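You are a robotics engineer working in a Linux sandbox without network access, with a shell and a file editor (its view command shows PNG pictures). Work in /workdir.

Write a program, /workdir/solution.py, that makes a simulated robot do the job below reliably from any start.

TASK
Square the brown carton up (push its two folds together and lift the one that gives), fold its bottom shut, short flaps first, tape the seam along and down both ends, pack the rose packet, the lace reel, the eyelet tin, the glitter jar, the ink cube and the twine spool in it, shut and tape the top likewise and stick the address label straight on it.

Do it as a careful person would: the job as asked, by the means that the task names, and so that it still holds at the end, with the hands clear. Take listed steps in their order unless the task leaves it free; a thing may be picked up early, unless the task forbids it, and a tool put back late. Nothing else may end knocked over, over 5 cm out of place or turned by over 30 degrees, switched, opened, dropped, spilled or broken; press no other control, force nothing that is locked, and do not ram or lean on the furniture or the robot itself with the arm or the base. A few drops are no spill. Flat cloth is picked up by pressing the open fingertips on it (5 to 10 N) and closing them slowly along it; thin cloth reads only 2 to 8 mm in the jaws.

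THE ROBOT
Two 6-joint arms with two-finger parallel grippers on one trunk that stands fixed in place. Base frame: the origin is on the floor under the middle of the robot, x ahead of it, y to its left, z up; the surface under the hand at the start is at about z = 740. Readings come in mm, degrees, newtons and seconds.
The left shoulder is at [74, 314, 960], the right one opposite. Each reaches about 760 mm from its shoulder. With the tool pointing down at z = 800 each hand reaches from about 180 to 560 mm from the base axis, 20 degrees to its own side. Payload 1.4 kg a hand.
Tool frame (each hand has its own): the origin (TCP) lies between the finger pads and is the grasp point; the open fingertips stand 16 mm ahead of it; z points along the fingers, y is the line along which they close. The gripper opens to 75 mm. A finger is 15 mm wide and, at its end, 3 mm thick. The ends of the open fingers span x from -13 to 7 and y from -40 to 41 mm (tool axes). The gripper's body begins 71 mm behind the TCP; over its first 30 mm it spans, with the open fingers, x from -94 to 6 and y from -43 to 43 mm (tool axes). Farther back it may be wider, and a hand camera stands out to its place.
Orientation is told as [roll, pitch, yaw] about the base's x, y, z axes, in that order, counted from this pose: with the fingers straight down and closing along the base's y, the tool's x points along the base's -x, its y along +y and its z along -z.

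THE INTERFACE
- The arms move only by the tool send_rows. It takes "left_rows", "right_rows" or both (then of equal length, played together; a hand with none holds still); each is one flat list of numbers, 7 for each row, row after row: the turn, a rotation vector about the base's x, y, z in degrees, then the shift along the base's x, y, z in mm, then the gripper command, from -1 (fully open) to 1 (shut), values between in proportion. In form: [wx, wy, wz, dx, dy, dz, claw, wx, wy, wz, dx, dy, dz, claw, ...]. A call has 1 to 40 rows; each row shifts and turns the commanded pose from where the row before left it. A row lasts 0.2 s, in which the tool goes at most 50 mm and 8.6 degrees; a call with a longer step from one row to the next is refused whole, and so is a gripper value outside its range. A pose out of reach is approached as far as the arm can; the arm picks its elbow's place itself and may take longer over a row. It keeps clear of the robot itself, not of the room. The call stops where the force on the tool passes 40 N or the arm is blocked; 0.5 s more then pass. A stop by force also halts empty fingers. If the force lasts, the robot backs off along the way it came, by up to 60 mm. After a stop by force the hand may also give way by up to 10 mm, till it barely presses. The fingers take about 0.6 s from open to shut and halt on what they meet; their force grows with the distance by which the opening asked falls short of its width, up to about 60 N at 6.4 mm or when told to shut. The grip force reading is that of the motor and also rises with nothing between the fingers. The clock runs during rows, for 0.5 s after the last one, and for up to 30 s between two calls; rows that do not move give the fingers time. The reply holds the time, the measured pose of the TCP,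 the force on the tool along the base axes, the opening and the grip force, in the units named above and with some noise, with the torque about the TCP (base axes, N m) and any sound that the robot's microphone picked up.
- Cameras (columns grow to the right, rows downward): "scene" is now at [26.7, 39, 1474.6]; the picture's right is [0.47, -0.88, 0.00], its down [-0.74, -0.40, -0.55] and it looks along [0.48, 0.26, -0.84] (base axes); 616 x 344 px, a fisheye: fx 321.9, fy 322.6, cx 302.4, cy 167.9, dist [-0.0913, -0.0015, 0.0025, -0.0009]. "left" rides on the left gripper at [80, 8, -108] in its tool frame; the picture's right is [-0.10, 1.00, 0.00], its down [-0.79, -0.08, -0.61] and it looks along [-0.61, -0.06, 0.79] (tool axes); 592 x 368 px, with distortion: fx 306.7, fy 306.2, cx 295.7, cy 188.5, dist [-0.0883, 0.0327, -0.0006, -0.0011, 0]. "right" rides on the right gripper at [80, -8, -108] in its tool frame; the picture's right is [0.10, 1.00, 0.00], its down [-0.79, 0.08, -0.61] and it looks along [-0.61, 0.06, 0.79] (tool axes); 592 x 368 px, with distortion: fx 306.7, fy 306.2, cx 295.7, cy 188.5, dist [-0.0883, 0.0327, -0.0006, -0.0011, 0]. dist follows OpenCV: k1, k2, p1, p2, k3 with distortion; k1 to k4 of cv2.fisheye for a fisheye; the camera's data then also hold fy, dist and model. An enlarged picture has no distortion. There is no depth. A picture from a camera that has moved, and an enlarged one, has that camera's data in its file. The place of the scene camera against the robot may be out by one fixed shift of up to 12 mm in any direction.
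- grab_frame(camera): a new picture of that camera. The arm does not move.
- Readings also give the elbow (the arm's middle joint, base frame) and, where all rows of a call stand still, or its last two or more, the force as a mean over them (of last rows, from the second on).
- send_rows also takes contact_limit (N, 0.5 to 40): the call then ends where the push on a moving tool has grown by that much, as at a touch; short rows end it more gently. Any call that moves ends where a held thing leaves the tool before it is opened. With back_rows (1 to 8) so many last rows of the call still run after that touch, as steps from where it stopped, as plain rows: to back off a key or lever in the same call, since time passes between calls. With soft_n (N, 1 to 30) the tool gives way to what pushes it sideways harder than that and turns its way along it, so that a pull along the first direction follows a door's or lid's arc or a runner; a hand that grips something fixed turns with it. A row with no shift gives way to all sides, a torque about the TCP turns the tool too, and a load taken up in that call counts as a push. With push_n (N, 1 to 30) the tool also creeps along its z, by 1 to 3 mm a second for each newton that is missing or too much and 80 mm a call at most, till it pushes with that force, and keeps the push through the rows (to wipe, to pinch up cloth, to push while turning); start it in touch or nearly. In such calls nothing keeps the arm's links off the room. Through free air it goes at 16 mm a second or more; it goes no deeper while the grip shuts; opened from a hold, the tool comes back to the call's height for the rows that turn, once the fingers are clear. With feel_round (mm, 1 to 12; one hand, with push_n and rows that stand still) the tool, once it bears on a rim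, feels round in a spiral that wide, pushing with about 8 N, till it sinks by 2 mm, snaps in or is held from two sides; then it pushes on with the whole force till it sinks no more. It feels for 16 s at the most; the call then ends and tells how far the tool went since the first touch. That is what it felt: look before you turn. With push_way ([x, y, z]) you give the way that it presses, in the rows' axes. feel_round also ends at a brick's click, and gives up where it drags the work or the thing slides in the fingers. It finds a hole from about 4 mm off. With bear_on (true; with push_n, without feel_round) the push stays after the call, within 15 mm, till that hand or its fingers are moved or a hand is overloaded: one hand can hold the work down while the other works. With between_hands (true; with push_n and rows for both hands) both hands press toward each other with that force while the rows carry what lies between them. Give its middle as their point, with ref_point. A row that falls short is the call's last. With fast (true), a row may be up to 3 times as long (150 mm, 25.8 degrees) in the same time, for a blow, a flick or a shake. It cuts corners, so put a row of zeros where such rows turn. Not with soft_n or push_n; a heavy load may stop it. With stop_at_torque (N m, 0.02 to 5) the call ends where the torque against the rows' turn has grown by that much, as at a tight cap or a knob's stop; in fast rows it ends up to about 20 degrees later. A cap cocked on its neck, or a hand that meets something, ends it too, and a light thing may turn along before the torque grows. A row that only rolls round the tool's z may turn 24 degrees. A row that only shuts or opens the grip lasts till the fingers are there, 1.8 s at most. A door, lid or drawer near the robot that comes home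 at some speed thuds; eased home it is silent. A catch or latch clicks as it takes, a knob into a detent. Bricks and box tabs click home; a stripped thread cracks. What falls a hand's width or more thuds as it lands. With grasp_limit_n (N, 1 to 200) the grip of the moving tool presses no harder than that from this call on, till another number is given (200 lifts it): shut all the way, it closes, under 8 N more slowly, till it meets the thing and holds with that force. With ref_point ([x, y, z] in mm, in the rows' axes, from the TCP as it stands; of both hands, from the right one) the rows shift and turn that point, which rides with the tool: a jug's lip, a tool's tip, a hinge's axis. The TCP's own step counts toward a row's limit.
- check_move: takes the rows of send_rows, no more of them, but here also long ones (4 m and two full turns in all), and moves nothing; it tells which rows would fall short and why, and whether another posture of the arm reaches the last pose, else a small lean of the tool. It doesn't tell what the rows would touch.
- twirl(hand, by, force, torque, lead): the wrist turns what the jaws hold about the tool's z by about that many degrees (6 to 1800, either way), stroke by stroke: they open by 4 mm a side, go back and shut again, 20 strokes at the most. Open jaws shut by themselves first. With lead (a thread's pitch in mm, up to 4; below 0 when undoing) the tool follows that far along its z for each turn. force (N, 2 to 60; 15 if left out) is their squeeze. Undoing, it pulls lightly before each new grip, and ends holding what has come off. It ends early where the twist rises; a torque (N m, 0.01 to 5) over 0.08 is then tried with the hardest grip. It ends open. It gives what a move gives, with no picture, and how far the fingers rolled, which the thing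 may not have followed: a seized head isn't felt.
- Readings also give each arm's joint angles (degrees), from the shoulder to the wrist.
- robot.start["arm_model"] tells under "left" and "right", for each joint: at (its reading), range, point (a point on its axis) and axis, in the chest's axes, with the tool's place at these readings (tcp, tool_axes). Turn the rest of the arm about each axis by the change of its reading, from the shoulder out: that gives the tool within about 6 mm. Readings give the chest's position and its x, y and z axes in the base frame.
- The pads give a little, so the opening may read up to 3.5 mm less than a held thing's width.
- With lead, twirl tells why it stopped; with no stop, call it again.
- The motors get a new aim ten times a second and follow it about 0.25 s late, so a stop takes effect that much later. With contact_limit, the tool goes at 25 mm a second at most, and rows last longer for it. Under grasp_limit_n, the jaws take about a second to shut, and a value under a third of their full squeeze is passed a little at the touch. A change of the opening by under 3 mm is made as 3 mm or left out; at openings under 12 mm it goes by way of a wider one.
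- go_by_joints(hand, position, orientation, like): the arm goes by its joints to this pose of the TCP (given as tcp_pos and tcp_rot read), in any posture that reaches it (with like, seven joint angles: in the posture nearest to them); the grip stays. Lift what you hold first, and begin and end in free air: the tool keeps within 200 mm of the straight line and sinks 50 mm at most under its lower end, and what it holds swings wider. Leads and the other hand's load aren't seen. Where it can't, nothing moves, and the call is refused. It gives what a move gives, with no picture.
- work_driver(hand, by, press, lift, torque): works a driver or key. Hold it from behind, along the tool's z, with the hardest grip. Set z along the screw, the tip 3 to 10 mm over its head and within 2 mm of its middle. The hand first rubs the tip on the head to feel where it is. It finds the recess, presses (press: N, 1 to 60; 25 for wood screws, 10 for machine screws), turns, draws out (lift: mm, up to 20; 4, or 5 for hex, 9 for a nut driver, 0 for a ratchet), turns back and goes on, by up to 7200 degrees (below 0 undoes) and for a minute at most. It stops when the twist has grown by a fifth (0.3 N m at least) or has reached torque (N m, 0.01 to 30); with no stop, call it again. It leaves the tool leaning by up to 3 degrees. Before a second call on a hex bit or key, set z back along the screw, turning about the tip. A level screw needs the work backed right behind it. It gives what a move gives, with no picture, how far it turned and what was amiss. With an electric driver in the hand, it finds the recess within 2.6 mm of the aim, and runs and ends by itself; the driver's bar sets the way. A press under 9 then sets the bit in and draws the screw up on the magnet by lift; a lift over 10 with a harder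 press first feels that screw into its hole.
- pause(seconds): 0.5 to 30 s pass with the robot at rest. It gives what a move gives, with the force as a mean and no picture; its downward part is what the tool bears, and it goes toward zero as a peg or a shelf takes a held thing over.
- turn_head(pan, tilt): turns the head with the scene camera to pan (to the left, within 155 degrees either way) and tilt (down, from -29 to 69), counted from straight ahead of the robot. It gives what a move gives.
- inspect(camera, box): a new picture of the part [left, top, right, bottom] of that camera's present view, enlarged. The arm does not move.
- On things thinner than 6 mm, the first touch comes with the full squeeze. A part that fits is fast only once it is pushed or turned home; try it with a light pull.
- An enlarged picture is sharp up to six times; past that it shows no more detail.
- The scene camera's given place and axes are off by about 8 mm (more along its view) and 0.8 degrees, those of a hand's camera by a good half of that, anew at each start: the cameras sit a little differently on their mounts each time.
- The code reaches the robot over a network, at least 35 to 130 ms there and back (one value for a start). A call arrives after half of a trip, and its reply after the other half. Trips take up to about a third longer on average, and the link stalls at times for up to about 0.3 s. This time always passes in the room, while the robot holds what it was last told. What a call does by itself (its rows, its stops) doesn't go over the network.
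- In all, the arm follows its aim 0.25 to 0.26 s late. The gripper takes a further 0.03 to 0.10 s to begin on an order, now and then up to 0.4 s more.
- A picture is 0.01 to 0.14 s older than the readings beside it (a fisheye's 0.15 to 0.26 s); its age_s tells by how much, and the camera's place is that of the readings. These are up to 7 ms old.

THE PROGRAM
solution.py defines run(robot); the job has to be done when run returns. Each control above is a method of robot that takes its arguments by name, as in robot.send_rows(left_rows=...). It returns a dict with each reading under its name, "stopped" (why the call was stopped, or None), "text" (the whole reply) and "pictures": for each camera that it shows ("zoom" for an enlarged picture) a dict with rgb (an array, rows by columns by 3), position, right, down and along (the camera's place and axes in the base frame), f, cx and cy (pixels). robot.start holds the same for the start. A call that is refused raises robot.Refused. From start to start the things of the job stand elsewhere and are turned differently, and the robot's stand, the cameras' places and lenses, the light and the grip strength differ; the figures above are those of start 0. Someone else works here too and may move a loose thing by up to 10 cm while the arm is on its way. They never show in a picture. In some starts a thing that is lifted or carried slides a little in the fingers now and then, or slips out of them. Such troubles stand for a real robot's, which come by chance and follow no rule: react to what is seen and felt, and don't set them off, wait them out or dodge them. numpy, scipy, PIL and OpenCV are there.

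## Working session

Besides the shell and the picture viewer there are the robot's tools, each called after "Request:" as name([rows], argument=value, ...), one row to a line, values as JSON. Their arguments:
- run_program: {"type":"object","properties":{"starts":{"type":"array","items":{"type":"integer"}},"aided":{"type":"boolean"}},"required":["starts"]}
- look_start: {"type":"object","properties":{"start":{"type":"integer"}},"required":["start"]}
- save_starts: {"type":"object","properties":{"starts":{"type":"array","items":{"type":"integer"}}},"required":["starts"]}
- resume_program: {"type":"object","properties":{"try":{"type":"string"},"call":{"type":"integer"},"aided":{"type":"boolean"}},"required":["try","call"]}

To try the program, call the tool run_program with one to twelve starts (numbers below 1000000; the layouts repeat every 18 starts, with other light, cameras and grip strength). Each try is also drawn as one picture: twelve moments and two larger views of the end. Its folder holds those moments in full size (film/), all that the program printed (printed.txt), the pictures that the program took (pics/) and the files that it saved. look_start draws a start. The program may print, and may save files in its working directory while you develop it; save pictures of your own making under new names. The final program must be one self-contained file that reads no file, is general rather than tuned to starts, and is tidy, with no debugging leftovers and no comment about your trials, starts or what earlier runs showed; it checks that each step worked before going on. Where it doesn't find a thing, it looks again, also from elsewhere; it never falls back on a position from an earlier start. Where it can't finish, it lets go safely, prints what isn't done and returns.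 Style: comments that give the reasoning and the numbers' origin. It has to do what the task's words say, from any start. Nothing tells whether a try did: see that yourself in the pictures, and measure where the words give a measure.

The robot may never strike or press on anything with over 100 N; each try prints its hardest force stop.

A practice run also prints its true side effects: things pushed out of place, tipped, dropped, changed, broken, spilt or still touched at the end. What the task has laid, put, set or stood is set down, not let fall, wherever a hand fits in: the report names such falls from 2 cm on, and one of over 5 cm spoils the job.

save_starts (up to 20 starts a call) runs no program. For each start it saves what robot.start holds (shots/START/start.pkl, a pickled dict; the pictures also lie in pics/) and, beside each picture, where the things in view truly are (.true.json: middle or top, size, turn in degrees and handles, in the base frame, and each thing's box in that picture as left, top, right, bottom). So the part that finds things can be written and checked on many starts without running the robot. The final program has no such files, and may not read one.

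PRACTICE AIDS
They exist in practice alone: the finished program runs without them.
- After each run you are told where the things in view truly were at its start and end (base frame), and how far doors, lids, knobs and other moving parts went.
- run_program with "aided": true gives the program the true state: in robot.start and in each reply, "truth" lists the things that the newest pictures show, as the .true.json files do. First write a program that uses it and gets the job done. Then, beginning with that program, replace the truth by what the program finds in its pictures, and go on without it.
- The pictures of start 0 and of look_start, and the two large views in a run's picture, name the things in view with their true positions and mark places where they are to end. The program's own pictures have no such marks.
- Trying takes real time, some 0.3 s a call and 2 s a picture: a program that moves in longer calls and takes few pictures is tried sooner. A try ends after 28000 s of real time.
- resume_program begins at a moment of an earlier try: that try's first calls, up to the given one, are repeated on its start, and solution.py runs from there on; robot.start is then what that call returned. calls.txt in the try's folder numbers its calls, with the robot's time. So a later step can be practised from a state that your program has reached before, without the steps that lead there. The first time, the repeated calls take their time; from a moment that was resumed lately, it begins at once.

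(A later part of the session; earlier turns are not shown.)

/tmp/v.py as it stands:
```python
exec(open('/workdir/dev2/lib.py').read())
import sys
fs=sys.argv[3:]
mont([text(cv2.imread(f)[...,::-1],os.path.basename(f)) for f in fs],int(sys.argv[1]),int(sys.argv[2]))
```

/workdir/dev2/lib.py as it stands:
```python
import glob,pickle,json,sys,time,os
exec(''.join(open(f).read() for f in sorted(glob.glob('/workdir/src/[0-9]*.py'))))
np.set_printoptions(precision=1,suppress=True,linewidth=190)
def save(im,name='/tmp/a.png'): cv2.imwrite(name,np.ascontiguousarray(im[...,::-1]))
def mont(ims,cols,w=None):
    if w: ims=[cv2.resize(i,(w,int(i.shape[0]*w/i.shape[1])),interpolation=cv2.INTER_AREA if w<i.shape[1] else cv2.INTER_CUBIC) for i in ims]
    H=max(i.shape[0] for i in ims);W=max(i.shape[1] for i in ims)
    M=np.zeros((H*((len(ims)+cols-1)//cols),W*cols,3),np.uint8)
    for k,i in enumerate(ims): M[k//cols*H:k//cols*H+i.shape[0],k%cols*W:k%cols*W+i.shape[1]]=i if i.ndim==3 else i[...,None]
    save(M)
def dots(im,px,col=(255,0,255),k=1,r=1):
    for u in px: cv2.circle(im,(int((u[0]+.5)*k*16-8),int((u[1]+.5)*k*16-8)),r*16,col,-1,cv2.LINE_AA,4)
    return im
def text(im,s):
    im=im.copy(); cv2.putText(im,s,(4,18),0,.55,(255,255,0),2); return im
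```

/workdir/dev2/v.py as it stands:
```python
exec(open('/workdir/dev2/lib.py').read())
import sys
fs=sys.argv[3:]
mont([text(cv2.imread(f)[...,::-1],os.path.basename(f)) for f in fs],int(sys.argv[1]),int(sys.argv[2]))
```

```bash
cd /workdir; for r in runs/080_*; do echo $r; grep -v "^    f \|^   [ 0-9][0-9][0-9] \|@ push" $r/out.txt | cut -c1-200 | tail -60; done
```

```text
runs/080_start1
 ok calibrate 69 t130
 ok survey 77 t130
== find call 77 t130
  pick eyelet tin left 0 True 50.8 score 0.79 83
  put [393. 280.]
  flat [457.1  11.7] -78.0 [454.0, 7.0, 742.0]
  drag [457.1  11.7] -78.0 [422. -10.] -90.0 (((110.0, -70, 753.0), np.float64(122.41641811948192), 20), 75.0, 8)
  flat [421.7  -4.1] -87.3 [419.0, -8.0, 742.0]
 ok make_room 103 t196
== room call 103 t196
  flat [421.7  -4.1] -87.3 [419.0, -8.0, 742.0]
  @ pinned 120 t224 [421.0, -9.0, 742.0] -88.0 0 | l [-1.3 -1.5  0.1] F[ 1. -3. 14.] w74.0 | r [ 1.1  0.1 -1.4] F[-1. -0.  0.] w75.1
  @ primed 126 t235 [420.0, -4.0, 742.0] -87.0 0 rw=13.8 lw=13.8 | l [-2.   0.2 -0.1] F[-0. -1. 13.] w74.2 | r [ 2.  -2.4 -2.2] F[ 2. -4. -2.] w75.1
  @ stop 137 t253 [419.0, -4.0, 750.0] -87.0 4 rw=4.8 lw=4.8 | l [ 0.9 -0.2  0.8] F[ 3.  1. 10.] w0.0 | r [ 1.3 -1.4 -1.1] F[-1.  0. -1.] w75.1
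  @ bent 170 t303 [425.0, -85.0, 749.0] -87.0 3 rw=124 lw=124 | l [-0.   0.6 -0.1] F[ 3.  2. -3.] w0.0 | r [-1.2  4.7  0.8] F[-0. -1.  2.] w0.0
  @ alone 174 t310 [424.0, -88.0, 742.0] -87.0 0 rw=125 | l [-1.4 -2.2  0.3] F[ 1. -0. -2.] w0.0 | r [-1.  -0.3 -1.2] F[-1. -2.  2.] w0.0
  @ held 177 t324 [423.0, -78.0, 742.0] -88.0 0 rw=135 | l [-1.  -1.6  0.8] F[ 0. -0. -1.] w0.0 | r [-1.2 -5.6  0.5] F[-1. -3.  4.] w0.0
  @ freed 180 t331 [423.0, -76.0, 742.0] -88.0 0 rw=94.1 lw=94.1 | l [-0.5 -1.3  0.9] F[-1. -0. -1.] w0.0 | r [-1.2 -0.1  0.2] F[ 0.  2. -1.] w0.0
  see 184 [427.5 -72.5] -88.0 corner 94.0 [0.3 0.6] [0.5 0.1] score 0.98 off 20 1
  @ seen 185 t339 [423.0, -76.0, 742.0] -88.0 0
  @ pinched 191 t356 [424.0, -76.0, 742.0] -88.0 0 bbf=-13.2 rw=93.5 lw=93.5 | l [ 1.1 -3.2 12.6] F[-1.  1.  3.] w3.2
  see 197 [398.7 -37.7] -90.0 corner 89.5 [0.7 0.5] [0.  3.1] score 0.95 off 8 0
  @ seen 198 t373 [307.0, -40.0, 876.0] -90.0 90
 ok erect 198 t373
== square call 198 t373
  see 199 [399.  -37.8] -90.0 corner 89.4 [0.7 0.6] [0.  3.3] score 0.94 off 0 0
  @ seen 200 t373 [307.0, -40.0, 876.0] -90.0 90
 ok bring 200 t373
  see 201 [399.1 -37.8] -90.0 corner 89.4 [0.7 0.6] [0.  3.4] score 0.95 off 0 0
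  @ seen 202 t373 [307.0, -40.0, 876.0] -90.0 90
  @ shorts 207 t406 [307.0, -40.0, 876.0] -90.0 90 rbf=158.7 lbf=157.6 rw=89.4 lw=89.4 | l [ 0.6 -1.1 -0.5] F[-0. -1. -0.] w0.0 | r [2.1 0.4 0.6] F[-1.  2.  2.] w0.0
 ok fold_shorts 209 t410
  see 212 [398.9 -38.3] -89.9 corner 89.5 [92. 92.] [-1.2  3.3] score 0.95 off 1 0
  @ seen 213 t421 [307.0, -40.0, 876.0] -90.0 90
  see 224 [392.  -44.6] 0.4 corner 88.1 [93.4 92.1] [0.8 0.8] score 0.95 off 3 0
  @ seen 225 t451 [386.0, -135.0, 876.0] 0.0 90
 ok bring 225 t451
  look over 228 lag [-0.  -0.4  0.6] w 74.9 [449.0, -459.0, 769.0] [[356.0, -481.0, 769.0]] 3.0 0
  still tape gun True score 0.55 off 2 1
  see 244 [392.2 -45.2] 0.3 corner 88.2 [95.3 92.2] [1.3 0.3] score 0.97 off 1 0
  @ seen 245 t490 [386.0, -135.0, 876.0] 0.0 90
  @ longs 249 t509 [386.0, -134.0, 876.0] 0.0 90 bbf=90.4 fbf=90.4 rbf=96.6 lbf=95.9 rw=87.7 lw=87.7 | l [-2.1  6.7 -2.1] F[-2.  6. 13.] w0.0 | r [ 2.2 -5.8 -0.1] F[ 2. -6. 13.] w0.0
  @ astride 254 t523 [386.0, -131.0, 876.0] 0.0 90 fbf=90.4 lbf=95.9 lw=87.7 bbf=90.4 rbf=96.6 rw=87.7 | l [ 3.6 -2.2  2.4] F[-2.  2. 15.] w75.1 | r [ 2.4 -3.4 -0.1] F[ 1. -3. 10.] w0.0
  look over 258 lag [ 1.7  0.4 -0.1] w 75.1 [346.0, -350.0, 769.0] [[321.0, -442.0, 769.0]] 65.0 0
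  still tape gun False score 0.64 off 0 0
PRINT At 544 s: the tape gun has been moved.
 line 2084, in tape_shut  line 2032, in take_gun
  @ trouble 263 t544 [482.0, 289.0, 941.0] 0.0 166 lbf=94.8 lw=87.7 fbf=53.1 bbf=51.9
PRINT At 544 s: the carton does not look as it should.
 line 2081, in tape_shut  line 2488, in see_carton  line 1794, in see_carton
  @ trouble 268 t544 [482.0, 289.0, 941.0] 0.0 166 lbf=94.8 lw=87.7 fbf=53.1 bbf=51.9
  File "solution.py", line 2498, in attempt
  File "solution.py", line 1233, in attempt
  File "solution.py", line 2081, in tape_shut
  File "solution.py", line 2488, in see_carton
  File "solution.py", line 1794, in see_carton
<run_path>.Trouble: the carton does not look as it should
  @ fail 269 t544 [482.0, 289.0, 941.0] 0.0 166 lbf=94.8 lw=87.7 fbf=53.1 bbf=51.9
== fail call 269 t544
real 685
runs/080_start2
  put [321. 416.]
  flat [437.1 -61.3] -86.8 [441.0, -62.0, 742.0]
  drag [437.1 -61.3] -86.8 [414. -10.] -90.0 (((110.0, -70, 753.0), np.float64(124.22800264131966), 20), 75.0, 8)
  flat [423.  -13.3] -91.0 [426.0, -14.0, 742.0]
  drag [423.  -13.3] -91.0 [414. -10.] -90.0 (((110.0, -70, 753.0), np.float64(129.33280974392636), 20), 75.0, 8)
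  flat [422.4 -12.4] -91.1 [426.0, -13.0, 742.0]
  drag [422.4 -12.4] -91.1 [414. -10.] -90.0 (((110.0, -70, 753.0), np.float64(129.42841120817678), 20), 75.0, 8)
  flat [420.5 -12.1] -91.3 [424.0, -13.0, 742.0]
 ok make_room 145 t278
== room call 145 t278
  flat [420.5 -12.1] -91.3 [424.0, -13.0, 742.0]
  @ pinned 164 t309 [427.0, -13.0, 742.0] -92.0 0 | l [-0.5 -2.6  0.8] F[ 1. -3. 13.] w73.9 | r [-1.9  0.1 -2.1] F[ 0. -1. -1.] w75.0
  @ primed 172 t322 [427.0, -12.0, 742.0] -91.0 0 lw=14.1 | l [-0.9 -1.9  0.8] F[ 1. -1. 12.] w74.1 | r [ 0.8 -3.4 -2.6] F[-1. -2. -2.] w75.0
  @ stop 182 t340 [426.0, -9.0, 750.0] -91.0 4 lw=4.8 | l [ 0.4 -0.4  0.9] F[-1.  1.  8.] w0.0 | r [ 0.9 -2.4 -1.5] F[ 1. -1. -2.] w75.0
  @ bent 215 t393 [427.0, -84.0, 748.0] -91.0 3 rw=124 lw=124 | l [ 0.1  0.2 -0.9] F[-0.  1. -1.] w0.0 | r [-1.1  4.9 -1.1] F[-3. -3.  1.] w0.0
  @ alone 219 t400 [426.0, -86.0, 742.0] -91.0 0 rw=125.3 lw=125.3 | l [-0.2 -0.7  0. ] F[-0. -0. -1.] w0.0 | r [-0.6 -0.4 -2.2] F[-4. -3.  2.] w0.0
  @ held 222 t414 [427.0, -68.0, 742.0] -92.0 0 rw=135 lw=135 | l [ 0.  -0.6  0.4] F[ 0. -0.  1.] w0.0 | r [-0.6 -0.9 -2.2] F[-1. -2.  4.] w0.0
  @ freed 225 t421 [427.0, -67.0, 742.0] -92.0 0 lw=94.1 | l [ 0.  -0.6  0.4] F[-0.  1. -1.] w0.0 | r [-0.4  2.7 -0.6] F[ 2.  1. -1.] w0.0
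  see 229 [423.2 -66.4] -92.1 corner 94.0 [0.9 0.6] [1.1 0.2] score 0.98 off 27 1
  @ seen 230 t430
  @ pinched 236 t447 [427.0, -67.0, 742.0] -92.0 0 bbf=-12.4 rw=93.4 lw=93.4 | l [ 0.3 -4.  14.6] F[ 0. -0.  1.] w3.3
  see 242 [395.1 -35.7] -90.4 corner 89.4 [0.9 0.6] [0.  2.9] score 0.98 off 9 0
  @ seen 243 t466 [310.0, -34.0, 876.0] -90.0 90
 ok erect 243 t466
== square call 243 t466
  see 244 [395.6 -35.5] -90.5 corner 89.5 [1.  0.6] [0.  3.3] score 0.96 off 0 0
  @ seen 245 t466 [310.0, -34.0, 876.0] -90.0 90
 ok bring 245 t466
  see 246 [395.1 -35.6] -90.5 corner 89.6 [1.  0.5] [0.  3.2] score 0.97 off 0 0
  @ seen 247 t466 [310.0, -34.0, 876.0] -90.0 90
  @ shorts 252 t499 [310.0, -34.0, 876.0] -90.0 90 lbf=158.1 rbf=157.5 lw=89.6 rw=89.6 | l [ 0.9 -0.  -0.1] F[-0. -2.  1.] w0.0 | r [ 1.6  1.6 -1.1] F[-2.  2.  2.] w0.0
 ok fold_shorts 254 t503
  see 257 [395.5 -35.8] -90.4 corner 89.5 [92. 92.] [-1.3  3.3] score 0.97 off 0 0
  @ seen 258 t515 [310.0, -34.0, 876.0] -90.0 90
  see 268 [393.  -42.3] 0.1 corner 88.1 [92.2 92. ] [0.6 1.3] score 0.91 off 3 0
  @ seen 269 t545 [393.0, -129.0, 876.0] 0.0 90
 ok bring 269 t545
  look over 272 lag [-1.5 -0.8 -0.4] w 74.6 [519.0, -433.0, 769.0] [[428.0, -462.0, 769.0]] 8.0 0
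  still tape gun True score 0.50 off 3 1
  see 287 [392.8 -42.8] 0.0 corner 88.1 [92.7 92.2] [0.8 1. ] score 0.93 off 1 0
  @ seen 288 t586 [393.0, -129.0, 876.0] 0.0 90
  @ longs 292 t605 [393.0, -128.0, 876.0] 0.0 90 bbf=90.4 fbf=90.4 rbf=95.8 lbf=96.3 rw=87.7 lw=87.7 | l [-0.3  7.2 -0.3] F[-2.  5. 11.] w0.0 | r [-1.6 -6.  -1.9] F[-3. -7. 14.] w0.0
  @ astride 297 t619 [393.0, -124.0, 876.0] 0.0 90 fbf=90.4 lbf=96.3 lw=87.7 bbf=90.4 rbf=95.8 rw=87.7 | l [ 3.2 -2.3  4.2] F[-2.  2. 13.] w74.6 | r [-1.2 -3.  -1.5] F[-1. -3. 11.] w0.0
  look over 301 lag [-0.5  1.4 -2.8] w 74.6 [353.0, -348.0, 769.0] [[329.0, -440.0, 769.0]] 65.0 0
  still tape gun False score 0.67 off 0 0
PRINT At 640 s: the tape gun has been moved.
 line 2084, in tape_shut  line 2032, in take_gun
  @ trouble 306 t640 [453.0, 146.0, 887.0] -22.0 90 lw=87.7 lbf=96.2
PRINT At 640 s: the carton does not look as it should.
 line 2081, in tape_shut  line 2488, in see_carton  line 1794, in see_carton
  @ trouble 311 t640 [453.0, 146.0, 887.0] -22.0 90 lw=87.7 lbf=96.2
  File "solution.py", line 2498, in attempt
  File "solution.py", line 1233, in attempt
  File "solution.py", line 2081, in tape_shut
  File "solution.py", line 2488, in see_carton
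  File "solution.py", line 1794, in see_carton
<run_path>.Trouble: the carton does not look as it should
  @ fail 312 t640 [453.0, 146.0, 887.0] -22.0 90 lw=87.7 lbf=96.2
== fail call 312 t640
real 776
```

```bash
cd /workdir; python3 dev2/v.py 2 640 runs/080_start1/h*over.png runs/080_start2/h*over.png
```

```text
(no output)
```

View /tmp/a.png

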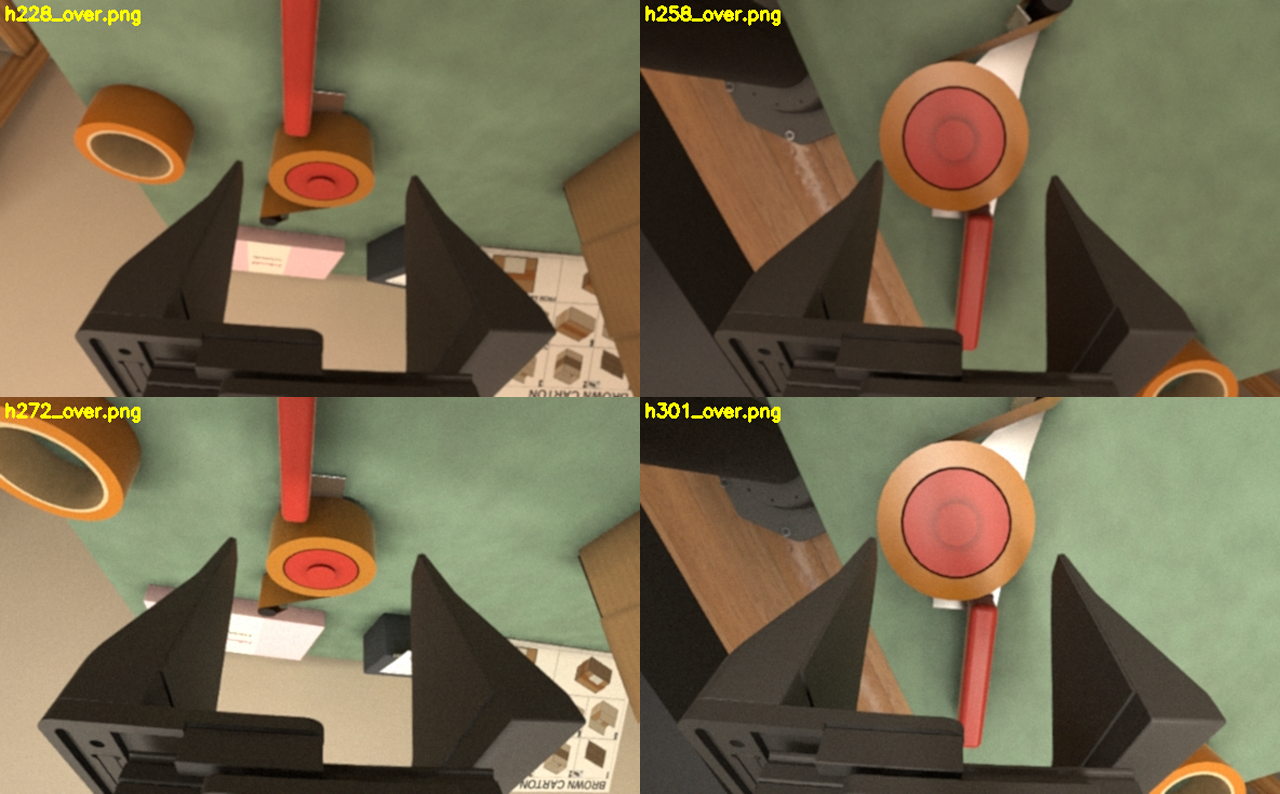

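```bash
cd /workdir; cat src/04_view.py; sed -n 1,140p src/06_eyes.py
```

```text
# ------------------------------------------------------------------------------- pictures

def sample(image, pixels):
    flat = np.clip(pixels.reshape(-1, 2), -9999, 9999).astype(np.float32)
    padded = np.resize(flat, (1 + len(flat) // 1000, 1000, 2))       # remap wants a small grid
    values = cv2.remap(image, padded, None, cv2.INTER_LINEAR, borderMode=cv2.BORDER_REPLICATE)
    return values.reshape(-1, *image.shape[2:])[:len(flat)].reshape(pixels.shape[:-1] + image.shape[2:])


def hue(rgb):
    """Logarithms of red to green and of green to blue, which shade leaves alone, and of green."""
    logs = np.log(rgb.astype(np.float32) + 4)
    return np.concatenate([logs[..., :2] - logs[..., 1:], logs[..., 1:2]], -1)


def fit(residuals, values, spreads, scale, start=None, rounds=3):
    """Robust Gauss-Newton.  Values are drawn to `start` (or zero) as their spreads allow."""
    start = np.zeros(len(values)) if start is None else start
    for _ in range(rounds):
        r = residuals(values)
        slopes = np.array([(residuals(values + 1e-3 * nudge) - r) / 1e-3
                           for nudge in np.diag(spreads)]).T
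        weights = 1 / (1 + (r / scale)**2)**2 / scale**2
        values = values - spreads * np.linalg.solve(
            slopes.T @ (slopes * weights[:, None]) + np.eye(len(values)),
            slopes.T @ (weights * r) + (values - start) / spreads)
    return values


class View:
    """A picture with its camera's lens and pose (axes: right, down, along)."""

    def __init__(self, picture):
        self.rgb = np.asarray(picture["rgb"])
        self.position = vec(*picture["position"])
        u, _, v = np.linalg.svd(np.c_[picture["right"], picture["down"], picture["along"]])
        self.axes = u @ v
        self.focal = vec(picture["f"], picture.get("fy", picture["f"]))
        self.middle = vec(picture["cx"], picture["cy"])
        self.fisheye = picture.get("model") == "fisheye"
        self.bends = np.array(picture.get("dist", [0] * 5), float)
        self.size = vec(*self.rgb.shape[1::-1])

    def moved(self, rotation, shift):
        """The same picture after the camera's pose has been put through a rigid motion."""
        view = copy.copy(self)
        view.position, view.axes = rotation @ self.position + shift, rotation @ self.axes
        return view

    def nudged(self, values):
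        """The same picture with the camera shifted, and turned where it stands."""
        view = copy.copy(self)
        view.position, view.axes = self.position + values[:3], spin(values[3:]) @ self.axes
        return view

    def pixels(self, points):
        local = (points - self.position) @ self.axes
        depth = np.maximum(local[..., 2], 0.4 * norm(local))   # keeps far-out points off the picture
        x, y, k = local[..., 0] / depth, local[..., 1] / depth, self.bends
        r2 = x * x + y * y
        if self.fisheye:
            t = np.arctan(np.sqrt(r2))
            gain = t * np.polyval([k[3], k[2], k[1], k[0], 1], t * t) / (np.sqrt(r2) + 1e-12)
            x, y = x * gain, y * gain
        else:
            gain = np.polyval([k[4], k[1], k[0], 1], r2)
            x, y = (x * gain + 2 * k[2] * x * y + k[3] * (r2 + 2 * x * x),
                    y * gain + 2 * k[3] * x * y + k[2] * (r2 + 2 * y * y))
        return np.stack([x, y], -1) * self.focal + self.middle

    def rays(self, pixels):
        points = ((np.asarray(pixels, float) - self.middle) / self.focal).reshape(-1, 1, 2)
        if self.fisheye:
            points = cv2.fisheye.undistortPoints(points, np.eye(3), self.bends)
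        elif self.bends.any():
            points = cv2.undistortPointsIter(points, np.eye(3), self.bends, None, None, (3, 20, 1e-7))
        return unit(np.c_[points.reshape(-1, 2), np.ones(len(points))] @ self.axes.T)

    def shows(self, points, border=5):
        pixels = self.pixels(points)
        ahead = unit(points - self.position) @ self.axes[:, 2] > 0.45
        return ahead & ((pixels > border) & (pixels < self.size - 1 - border)).all(-1)


# -------------------------------------------------------------------------------- cameras

HEAD = dict(pan=-4, tilt=60)          # the fisheye then takes in the whole table
CARTON_TINT = vec(0.39, 0.17)         # of the board, less that of the table in the same picture
TIP_CORNERS = vec((5.7, -39.6, 0), (5.7, 39.6, 0))     # of the open fingers, on the camera's side


def flat_outline(eye=vec(0, 0, 5000)):
    """Points (u, v, z) round the flat carton as seen from `eye`, and their outward normals."""
    fold = WIDTH - LENGTH / 2                           # where the two upper walls meet
    far, long, short = LENGTH / 2 + WIDTH, LONG_WALL / 2 + FLAP, SHORT_WALL / 2 + FLAP
    low, high = TABLE + 2 * BOARD, TABLE + 13.5         # the layers gape by 2 degrees
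    left, right = -LENGTH / 2 + FLAP_SLIT, far - FLAP_SLIT
    lines = [((-LENGTH / 2, -42, low), (-LENGTH / 2, 42, low), -EX), ((far, -45, high), (far, 45, high), EX)]
    for s in (-1, 1):
        lines += [((fold + 8, s * long, high), (right - 5, s * long, high), s * EY),
                  ((right, s * 58, high), (right, s * (long - 5), high), EX),
                  ((left, s * 55, low), (left, s * (short - 5), low), -EX),
                  ((left, s * short, low), (fold - 8, s * short, high), s * EY)]
    points, normals = [], []
    for a, b, normal in lines:
        for point in np.linspace(a, b, int(norm(vec(*a) - b) / 8))[1:]:
            # On the left half the long flap below sticks out, unless the short one hides it.
            below = vec(point[0], normal[1] * long, TABLE + BOARD)
            spread = [(p - eye) @ normal / (eye[2] - p[2]) for p in (point, below)]
            points.append(below if normal[1] and point[0] < fold and spread[1] > spread[0] else point)
            normals.append(normal)
    return np.array(points), np.array(normals)


def outline_misses(view, place, edges):
    """Pixels by which the model's outline misses the edges that were found."""
    outline, found, across = edges
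    return ((view.pixels(place.centre + outline @ place.axes.T) - found) * across).sum(1)


def across_edges(view, points, tangents, normals):
    """Where model edge points fall in a picture, and the outward direction there."""
    pixels = view.pixels(points)
    along = unit(view.pixels(points + tangents) - pixels + 1e-9)
    across = along[:, ::-1] * vec(-1, 1)
    outward = ((view.pixels(points + normals) - pixels) * across).sum(1)
    return pixels, across * np.where(outward < 0, -1, 1)[:, None]


def profiles(image, pixels, across, steps):
    """The image along short lines across edges, each the mean of three such lines."""
    lines = pixels[:, None] + steps[:, None] * across[:, None]
    along = (across[:, ::-1] * vec(-1, 1))[:, None]
    return sum(sample(image, lines + k * along) for k in (-1.5, 0, 1.5)) / 3


def steepest(slopes, steps, reach):
    """Offset and height of the highest peak of each row, favouring those near the middle."""
    best = np.clip(np.argmax(slopes * np.exp(-(steps / reach)**2 / 2), 1), 1, len(steps) - 2)
    a, b, c = (slopes[np.arange(len(best)), best + k] for k in (-1, 0, 1))
    part = np.clip((a - c) / (2 * np.minimum(a - 2 * b + c, -1e-6)), -1, 1)
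    return steps[best] + part * (steps[1] - steps[0]), b


class Cameras:
    """Takes pictures and puts them in their true places; finds those places to begin with."""

    def __init__(self, rig):
        self.rig = rig
        self.errors = {name: np.zeros(6) for name in ("scene", "left", "right")}   # shift, turn
        self.table_hues = {}
        self.latest = {}              # each camera's last whole picture, for aiming zooms

    def take(self, arm=None, around=None):
        """A picture from the scene camera or a hand's, enlarged round some points if given."""
        name, robot = arm.name if arm else "scene", self.rig.robot
        if around is None or arm or name not in self.latest:
            self.latest[name] = self.register(robot.grab_frame(camera=name)["pictures"][name], arm)
        whole = self.corrected(self.latest[name])
        if around is None:
            return whole
        pixels = whole.pixels(np.array(around))
        low = np.clip(pixels.min(0), 0, whole.size - 30)
        high = np.clip(pixels.max(0), low + 29, whole.size - 1)
        box = [int(side) for side in (*low, *high)]
        return self.corrected(self.register(robot.inspect(camera=name, box=box)["pictures"]["zoom"], arm))

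    def register(self, picture, arm):
        view = View(picture)
        view.camera, view.arm = arm.name if arm else "scene", arm
        view.as_read = view.position, view.axes
        if arm:
            view.reading, view.load = arm.reading, arm.load
            view.tool = arm.chain(arm.reading, as_read=True)[:2]
        return view

    def corrected(self, view):
        view, error = copy.copy(view), self.errors[view.camera]
        position, axes = view.as_read
        if view.arm is None:
            view.position, view.axes = position + error[:3], spin(error[3:]) @ axes
        else:
            arm, (read_tip, read_axes) = view.arm, view.tool
            tip, tool = arm.chain(view.reading + arm.error(view.load))[:2]
            view.position = tip + tool @ (read_axes.T @ (position - read_tip) + error[:3])
            view.axes = tool @ spin(error[3:]) @ read_axes.T @ axes
        return view

    def learn_table(self, views, points):
        """The table is the greenest thing that many of these points on it show."""
        hues = np.concatenate([hue(sample(view.rgb, view.pixels(points[view.shows(points)]))) for view in views])
        self.table_hues[views[0].camera] = np.median(hues[hues[:, 0] < np.percentile(hues[:, 0], 25) + 0.06], 0)

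    def hues(self, view, rgb):
        """Hues in which the table is zero, so that a camera's colour cast and gain drop out."""
        return hue(rgb) - self.table_hues[view.camera]

    def is_table(self, view, rgb):
        return norm(self.hues(view, rgb)[..., :2]) < 0.12

    def is_board(self, view, rgb):
        return norm(self.hues(view, rgb)[..., :2] - CARTON_TINT) < 0.2

    def plan_view(self, view, xs, ys, z=TABLE):
        """The picture laid out on a level plane: rows follow xs, columns ys."""
        points = grid(xs, ys, [z])[:, :, 0]
        return sample(view.rgb, view.pixels(points)) * view.shows(points, 1)[..., None]

    def find_flat_carton(self):
        """Slides and turns a rectangle over the board-coloured part of the table."""
        view = self.take()
        xs, ys = np.arange(0, 900, 4.0), np.arange(-800, 700, 4.0)
        if "scene" not in self.table_hues:
            spots = grid(np.arange(300, 620, 10), np.arange(-500, 360, 10), [TABLE])
            self.learn_table([view], spots.reshape(-1, 3))
        board = self.is_board(view, self.plan_view(view, xs, ys, TABLE + 8))
        cells = grid(np.arange(-280, 281, 4), np.arange(-280, 281, 4))
        half = vec(LENGTH + WIDTH, LONG_WALL + 2 * FLAP) / 2
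        best = (0, None)
        for yaw in range(-178, 0, 2):                   # the bottom flaps face the robot
            beyond = (np.abs(cells @ Place(ZERO, yaw).axes[:2, :2]) - half).max(-1)
            pattern = np.select([beyond < 0, beyond < 25], [1, -1]) / (beyond < 0).sum()
```

```bash
cd /workdir; cat dev2/spy.py; sed -n 140,270p src/06_eyes.py
```

```text
# ---- dev harness
import pickle, builtins, time, base64, traceback, json
np.set_printoptions(precision=1, suppress=True, linewidth=200)
_out = open('out.txt', 'w')
def log(*a): builtins.print(*a, file=_out, flush=True)
class Spy:
    def __init__(s, robot, n=0):
        s.robot, s.n, s.start, s.Refused = robot, n, robot.start, robot.Refused
        s.truth, s.clock, s.now = {}, robot.start.get('clock', 0), {}; s.note(robot.start)
    def note(s, r):
        if r.get('truth'):
            s.now = {t['name']: t for t in r['truth']}; s.truth.update(s.now)
        s.clock = r.get('clock', s.clock)
        for l in r.get('text', '').split('\n'):
            if 'out of reach' in l: log('   !', s.n, l[:160])
        if r.get('stopped'): log('   ! stopped', s.n, str(r['stopped'])[:100])
    def __getattr__(s, name):
        f = getattr(s.robot, name)
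        def call(**k):
            s.n += 1; r = f(**k); s.note(r); return r
        return call
def freeze(o):
    if isinstance(o, Spy): return ('@spy',)
    if isinstance(o, Arm): return ('@arm', o.name)
    if isinstance(o, Rig): return ('@rig',)
    if type(o).__name__ in ('Cameras', 'Eyes', 'TrueEyes'): return ('@eyes',)
    if isinstance(o, dict): return ('@dict', [(freeze(k), freeze(v)) for k, v in o.items()])
    if isinstance(o, (list, tuple)): return ('@list' if isinstance(o, list) else '@tuple', [freeze(v) for v in o])
    if hasattr(o, '__dict__') and type(o).__name__ in globals(): return ('@obj', type(o).__name__, freeze(vars(o)))
    return o
def thaw(o, refs):
    if not isinstance(o, tuple): return o
    if o[0] == '@dict': return {thaw(k, refs): thaw(v, refs) for k, v in o[1]}
    if o[0] == '@list': return [thaw(v, refs) for v in o[1]]
    if o[0] == '@tuple': return tuple(thaw(v, refs) for v in o[1])
    if o[0] == '@obj':
        x = object.__new__(globals()[o[1]]); vars(x).update(thaw(o[2], refs)); return x
    return refs[o[-1]]
def restore(job, frozen):
    rig=job.rig; D=thaw(frozen,{'left':rig.left,'right':rig.right,'@rig':rig,'@eyes':job.eyes,'@spy':rig.robot})
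    vars(job).update(D['job']); vars(rig).update(D['rig']); vars(job.eyes).update(D['eyes'])
    for a,v in zip(rig.arms,D['arms']): vars(a).update(v)
    return D
            pattern = np.select([beyond < 0, beyond < 25], [1, -1]) / (beyond < 0).sum()
            scores = cv2.filter2D(board.astype(np.float32), -1, pattern.astype(np.float32),
                                  borderType=cv2.BORDER_CONSTANT)
            i, j = np.unravel_index(scores.argmax(), scores.shape)
            if scores[i, j] > best[0]:
                best = scores[i, j], Place(vec(xs[i], ys[j], 0) - heading(yaw) * WIDTH / 2, yaw)
        if best[0] < 0.6:
            raise Trouble("no flat carton is to be seen")
        return best[1]

    def flat_edges(self, view, place, reach):
        """Outline points of the flat carton, the pixels where they show, and the normals there."""
        outline, normals = flat_outline((view.position - place.centre) @ place.axes)
        points, normals = place.centre + outline @ place.axes.T, normals @ place.axes.T
        pixels, across = across_edges(view, points, np.cross(normals, EZ), normals)
        steps = np.arange(-reach - 2, reach + 2.1, 0.5)
        colours = profiles(view.rgb.astype(np.float32), pixels, across, steps)
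        brown = colours[..., 0] - np.exp(self.table_hues[view.camera][0]) * colours[..., 1]
        offsets, _ = steepest(-gaussian_filter1d(brown, 2, order=1), steps, reach)
        found = pixels + offsets[:, None] * across
        sides = profiles(view.rgb.astype(np.float32), found, across, vec(-4, 7))
        good = (view.shows(points, 10) & (np.abs(offsets) < reach)
                & self.is_board(view, sides[:, 0]) & self.is_table(view, sides[:, 1]))
        return outline[good], found[good], across[good]

    def viewpoints(self, arm, place, count):
        """Postures, as unlike as can be, in which a hand's camera sees much of the flat carton."""
        lens = self.register(self.rig.robot.start["pictures"][arm.name], None)
        start_tip, start_axes = read_pose(self.rig.robot.start, arm)
        start_tip = start_tip + TIP_AHEAD * start_axes[:, 2]
        outline, normals = flat_outline()
        outline = place.centre + outline @ place.axes.T
        random = np.random.default_rng(1)
        postures = random.uniform((-20, -20, 40, -10, 35, -105), (85, 70, 150, 80, 145, 105), (20000, 6))
        tips, axes = arm.chain(postures)[:2]
        near = (axes[:, 2, 2] < -0.4) & (tips[:, 2] < 1020) & (tips[:, 0] > 220) & (tips[:, 2] > 840)
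        postures, tips, axes = postures[near], tips[near], axes[near]
        usable = []
        for i in np.flatnonzero(self.rig.gap(arm, postures, FULL_OPEN) > 25):
            rotation = axes[i] @ start_axes.T
            view = lens.moved(rotation, tips[i] - rotation @ start_tip)
            seen = (view.shows(outline, 25) & (view.pixels(outline)[:, 1] < 175)    # above the fingers
                    & (norm(outline - view.position) < 520))
            if min((seen & (np.abs(normals[:, k]) > 0.5)).sum() for k in (0, 1)) >= 16:
                usable.append(postures[i])
        if len(usable) < count:
            raise Trouble(f"the {arm.name} hand's camera gets no view of the carton")
        usable, weights = np.array(usable), vec(1, 1, 1, 1, 1, 0.6)
        chosen, tour = [usable.mean(0)], [arm.joints]
        while len(chosen) <= count:
            apart = norm((usable[:, None] - chosen) * weights).min(1)
            chosen.append(usable[apart.argmax()])
        chosen = chosen[1:]
        while chosen:
            tour.append(chosen.pop(int(np.argmin(norm((chosen - tour[-1]) * weights)))))
        return tour[1:]

    def trace_flat(self, view, place):
        """The flat carton's edges in a view whose pose is still some degrees out; None if lost."""
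        outline, normals = flat_outline()
        points, normals = place.centre + outline @ place.axes.T, normals @ place.axes.T
        pixels, across = across_edges(view, points, np.cross(normals, EZ), normals)
        board = np.pad(self.is_board(view, view.rgb), 1).astype(np.float32)
        table = np.pad(self.is_table(view, view.rgb), 1).astype(np.float32)
        shifts = grid(np.arange(-90, 91, 3), np.arange(-90, 91, 3)).reshape(-1, 1, 2)
        scores = (sample(board, pixels - 9 * across + shifts) * sample(table, pixels + 9 * across + shifts)).sum(1)
        right, down = np.degrees(shifts[np.argmax(scores - norm(shifts[:, 0]) / 30), 0] / view.focal)
        view = view.nudged(np.r_[ZERO, view.axes @ vec(down, -right, 0)])
        values = np.zeros(6)
        for reach in (28, 20, 12, 6, 3, 3):
            edges = self.flat_edges(view.nudged(values), place, reach)
            if len(edges[0]) < 15:
                return None
            values = fit(lambda v: outline_misses(view.nudged(v), place, edges), values,
                         vec(25, 25, 25, 5, 5, 5), reach / 3, rounds=2)
        return edges if np.median(np.abs(outline_misses(view.nudged(values), place, edges))) < 0.5 else None

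    def fingertip_pixels(self, views):
        """The open fingers' topmost points; only the fingers are dark in most of a hand's views."""
        grey = np.percentile([view.rgb.mean(2) for view in views], 75, axis=0).astype(np.float32)
        found = []
        for expected in self.tip_pixels(views[0]):
            window = expected + grid(*[np.arange(-25, 25, 0.125)] * 2)[..., ::-1]
            patch = sample(grey, window)
            dark = patch < (np.percentile(patch, 5) + np.median(patch[:80])) / 2
            parts = cv2.connectedComponents(dark.astype(np.uint8))[1]
            finger = window[parts == np.bincount(parts[-1], dark[-1]).argmax()]
            top = finger[:, 1].min()
            found.append((finger[finger[:, 1] < top + 1, 0].mean(), top))
        return np.array(found)

    def tip_pixels(self, view):
        tip, tool = view.arm.chain(view.reading + view.arm.error(view.load))[:2]
        return self.corrected(view).pixels(tip + TIP_CORNERS @ tool.T)

    def calibrate(self, views, place):
        """Fits the flat carton's place and all errors of arms and cameras to its outline.

        The carton's known size and the table's height fix the scale and the level, and the
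        two shoulders fix the rest.  Spreads are the errors that the robot's description gives.
        """
        def apply(values):
            self.errors["scene"] = values[3:9]
            lean, chest = spin(vec(*values[9:11], 0)), vec(0, 0, 960)
            for arm, own in zip(self.rig.arms, values[12:].reshape(2, 3, 6)):
                arm.trunk = lean, chest - lean @ chest + values[11] * EZ
                arm.offsets, self.errors[arm.name], arm.sag = own[0], own[1], SAG + own[2]
            return place.moved(values)

        def misses(values):
            at = apply(values)
            return np.concatenate([outline_misses(self.corrected(view), at, edges) for view, edges in traced]
                                  + [(self.tip_pixels(view) - found).ravel() for view, found in tips] * 12)

        traced = [(view, self.trace_flat(self.corrected(view), place)) for view in views]
        traced = [(view, edges) for view, edges in traced if edges]
        for camera, least in (("scene", 1), ("left", 6), ("right", 6)):
            if sum(view.camera == camera for view, _ in traced) < least:
                raise Trouble(f"the {camera} camera does not make out the flat carton")
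        by_hand = [[view for view in views if view.arm is arm] for arm in self.rig.arms]
        tips = [(own[0], self.fingertip_pixels(own)) for own in by_hand]
        per_arm = [2] * 6 + [2] * 3 + [0.3] * 3 + [0.001, 0.02, 0.02, 0.06, 0.1, 0.001]
        spreads = vec(30, 30, 6, 9, 9, 9, 0.8, 0.8, 0.8, 0.5, 1, 4, *per_arm, *per_arm)
        values = np.zeros(len(spreads))
        for scale in (20, 5, 2, 1.5):
            values = fit(misses, values, spreads, scale, rounds=2)
        if np.median(np.abs(misses(values))) > 0.7:
            raise Trouble("the cameras' pictures of the flat carton do not agree")
        return apply(values)
```

```bash
cd /workdir && ls && wc -l src/*.py
```

```text
__pycache__
dev
dev2
pics
runs
shots
solution.py
src
start0
   130 src/01_head.py
   198 src/02_arm.py
   233 src/03_rig.py
    84 src/04_view.py
    77 src/05_carton.py
   268 src/06_eyes.py
   224 src/07_things.py
    90 src/08_setup.py
   211 src/09_handling.py
   282 src/10_flat.py
   155 src/11_fold.py
   211 src/12_tape.py
   134 src/13_pack.py
    69 src/14_label.py
    46 src/15_job.py
  2412 total
```

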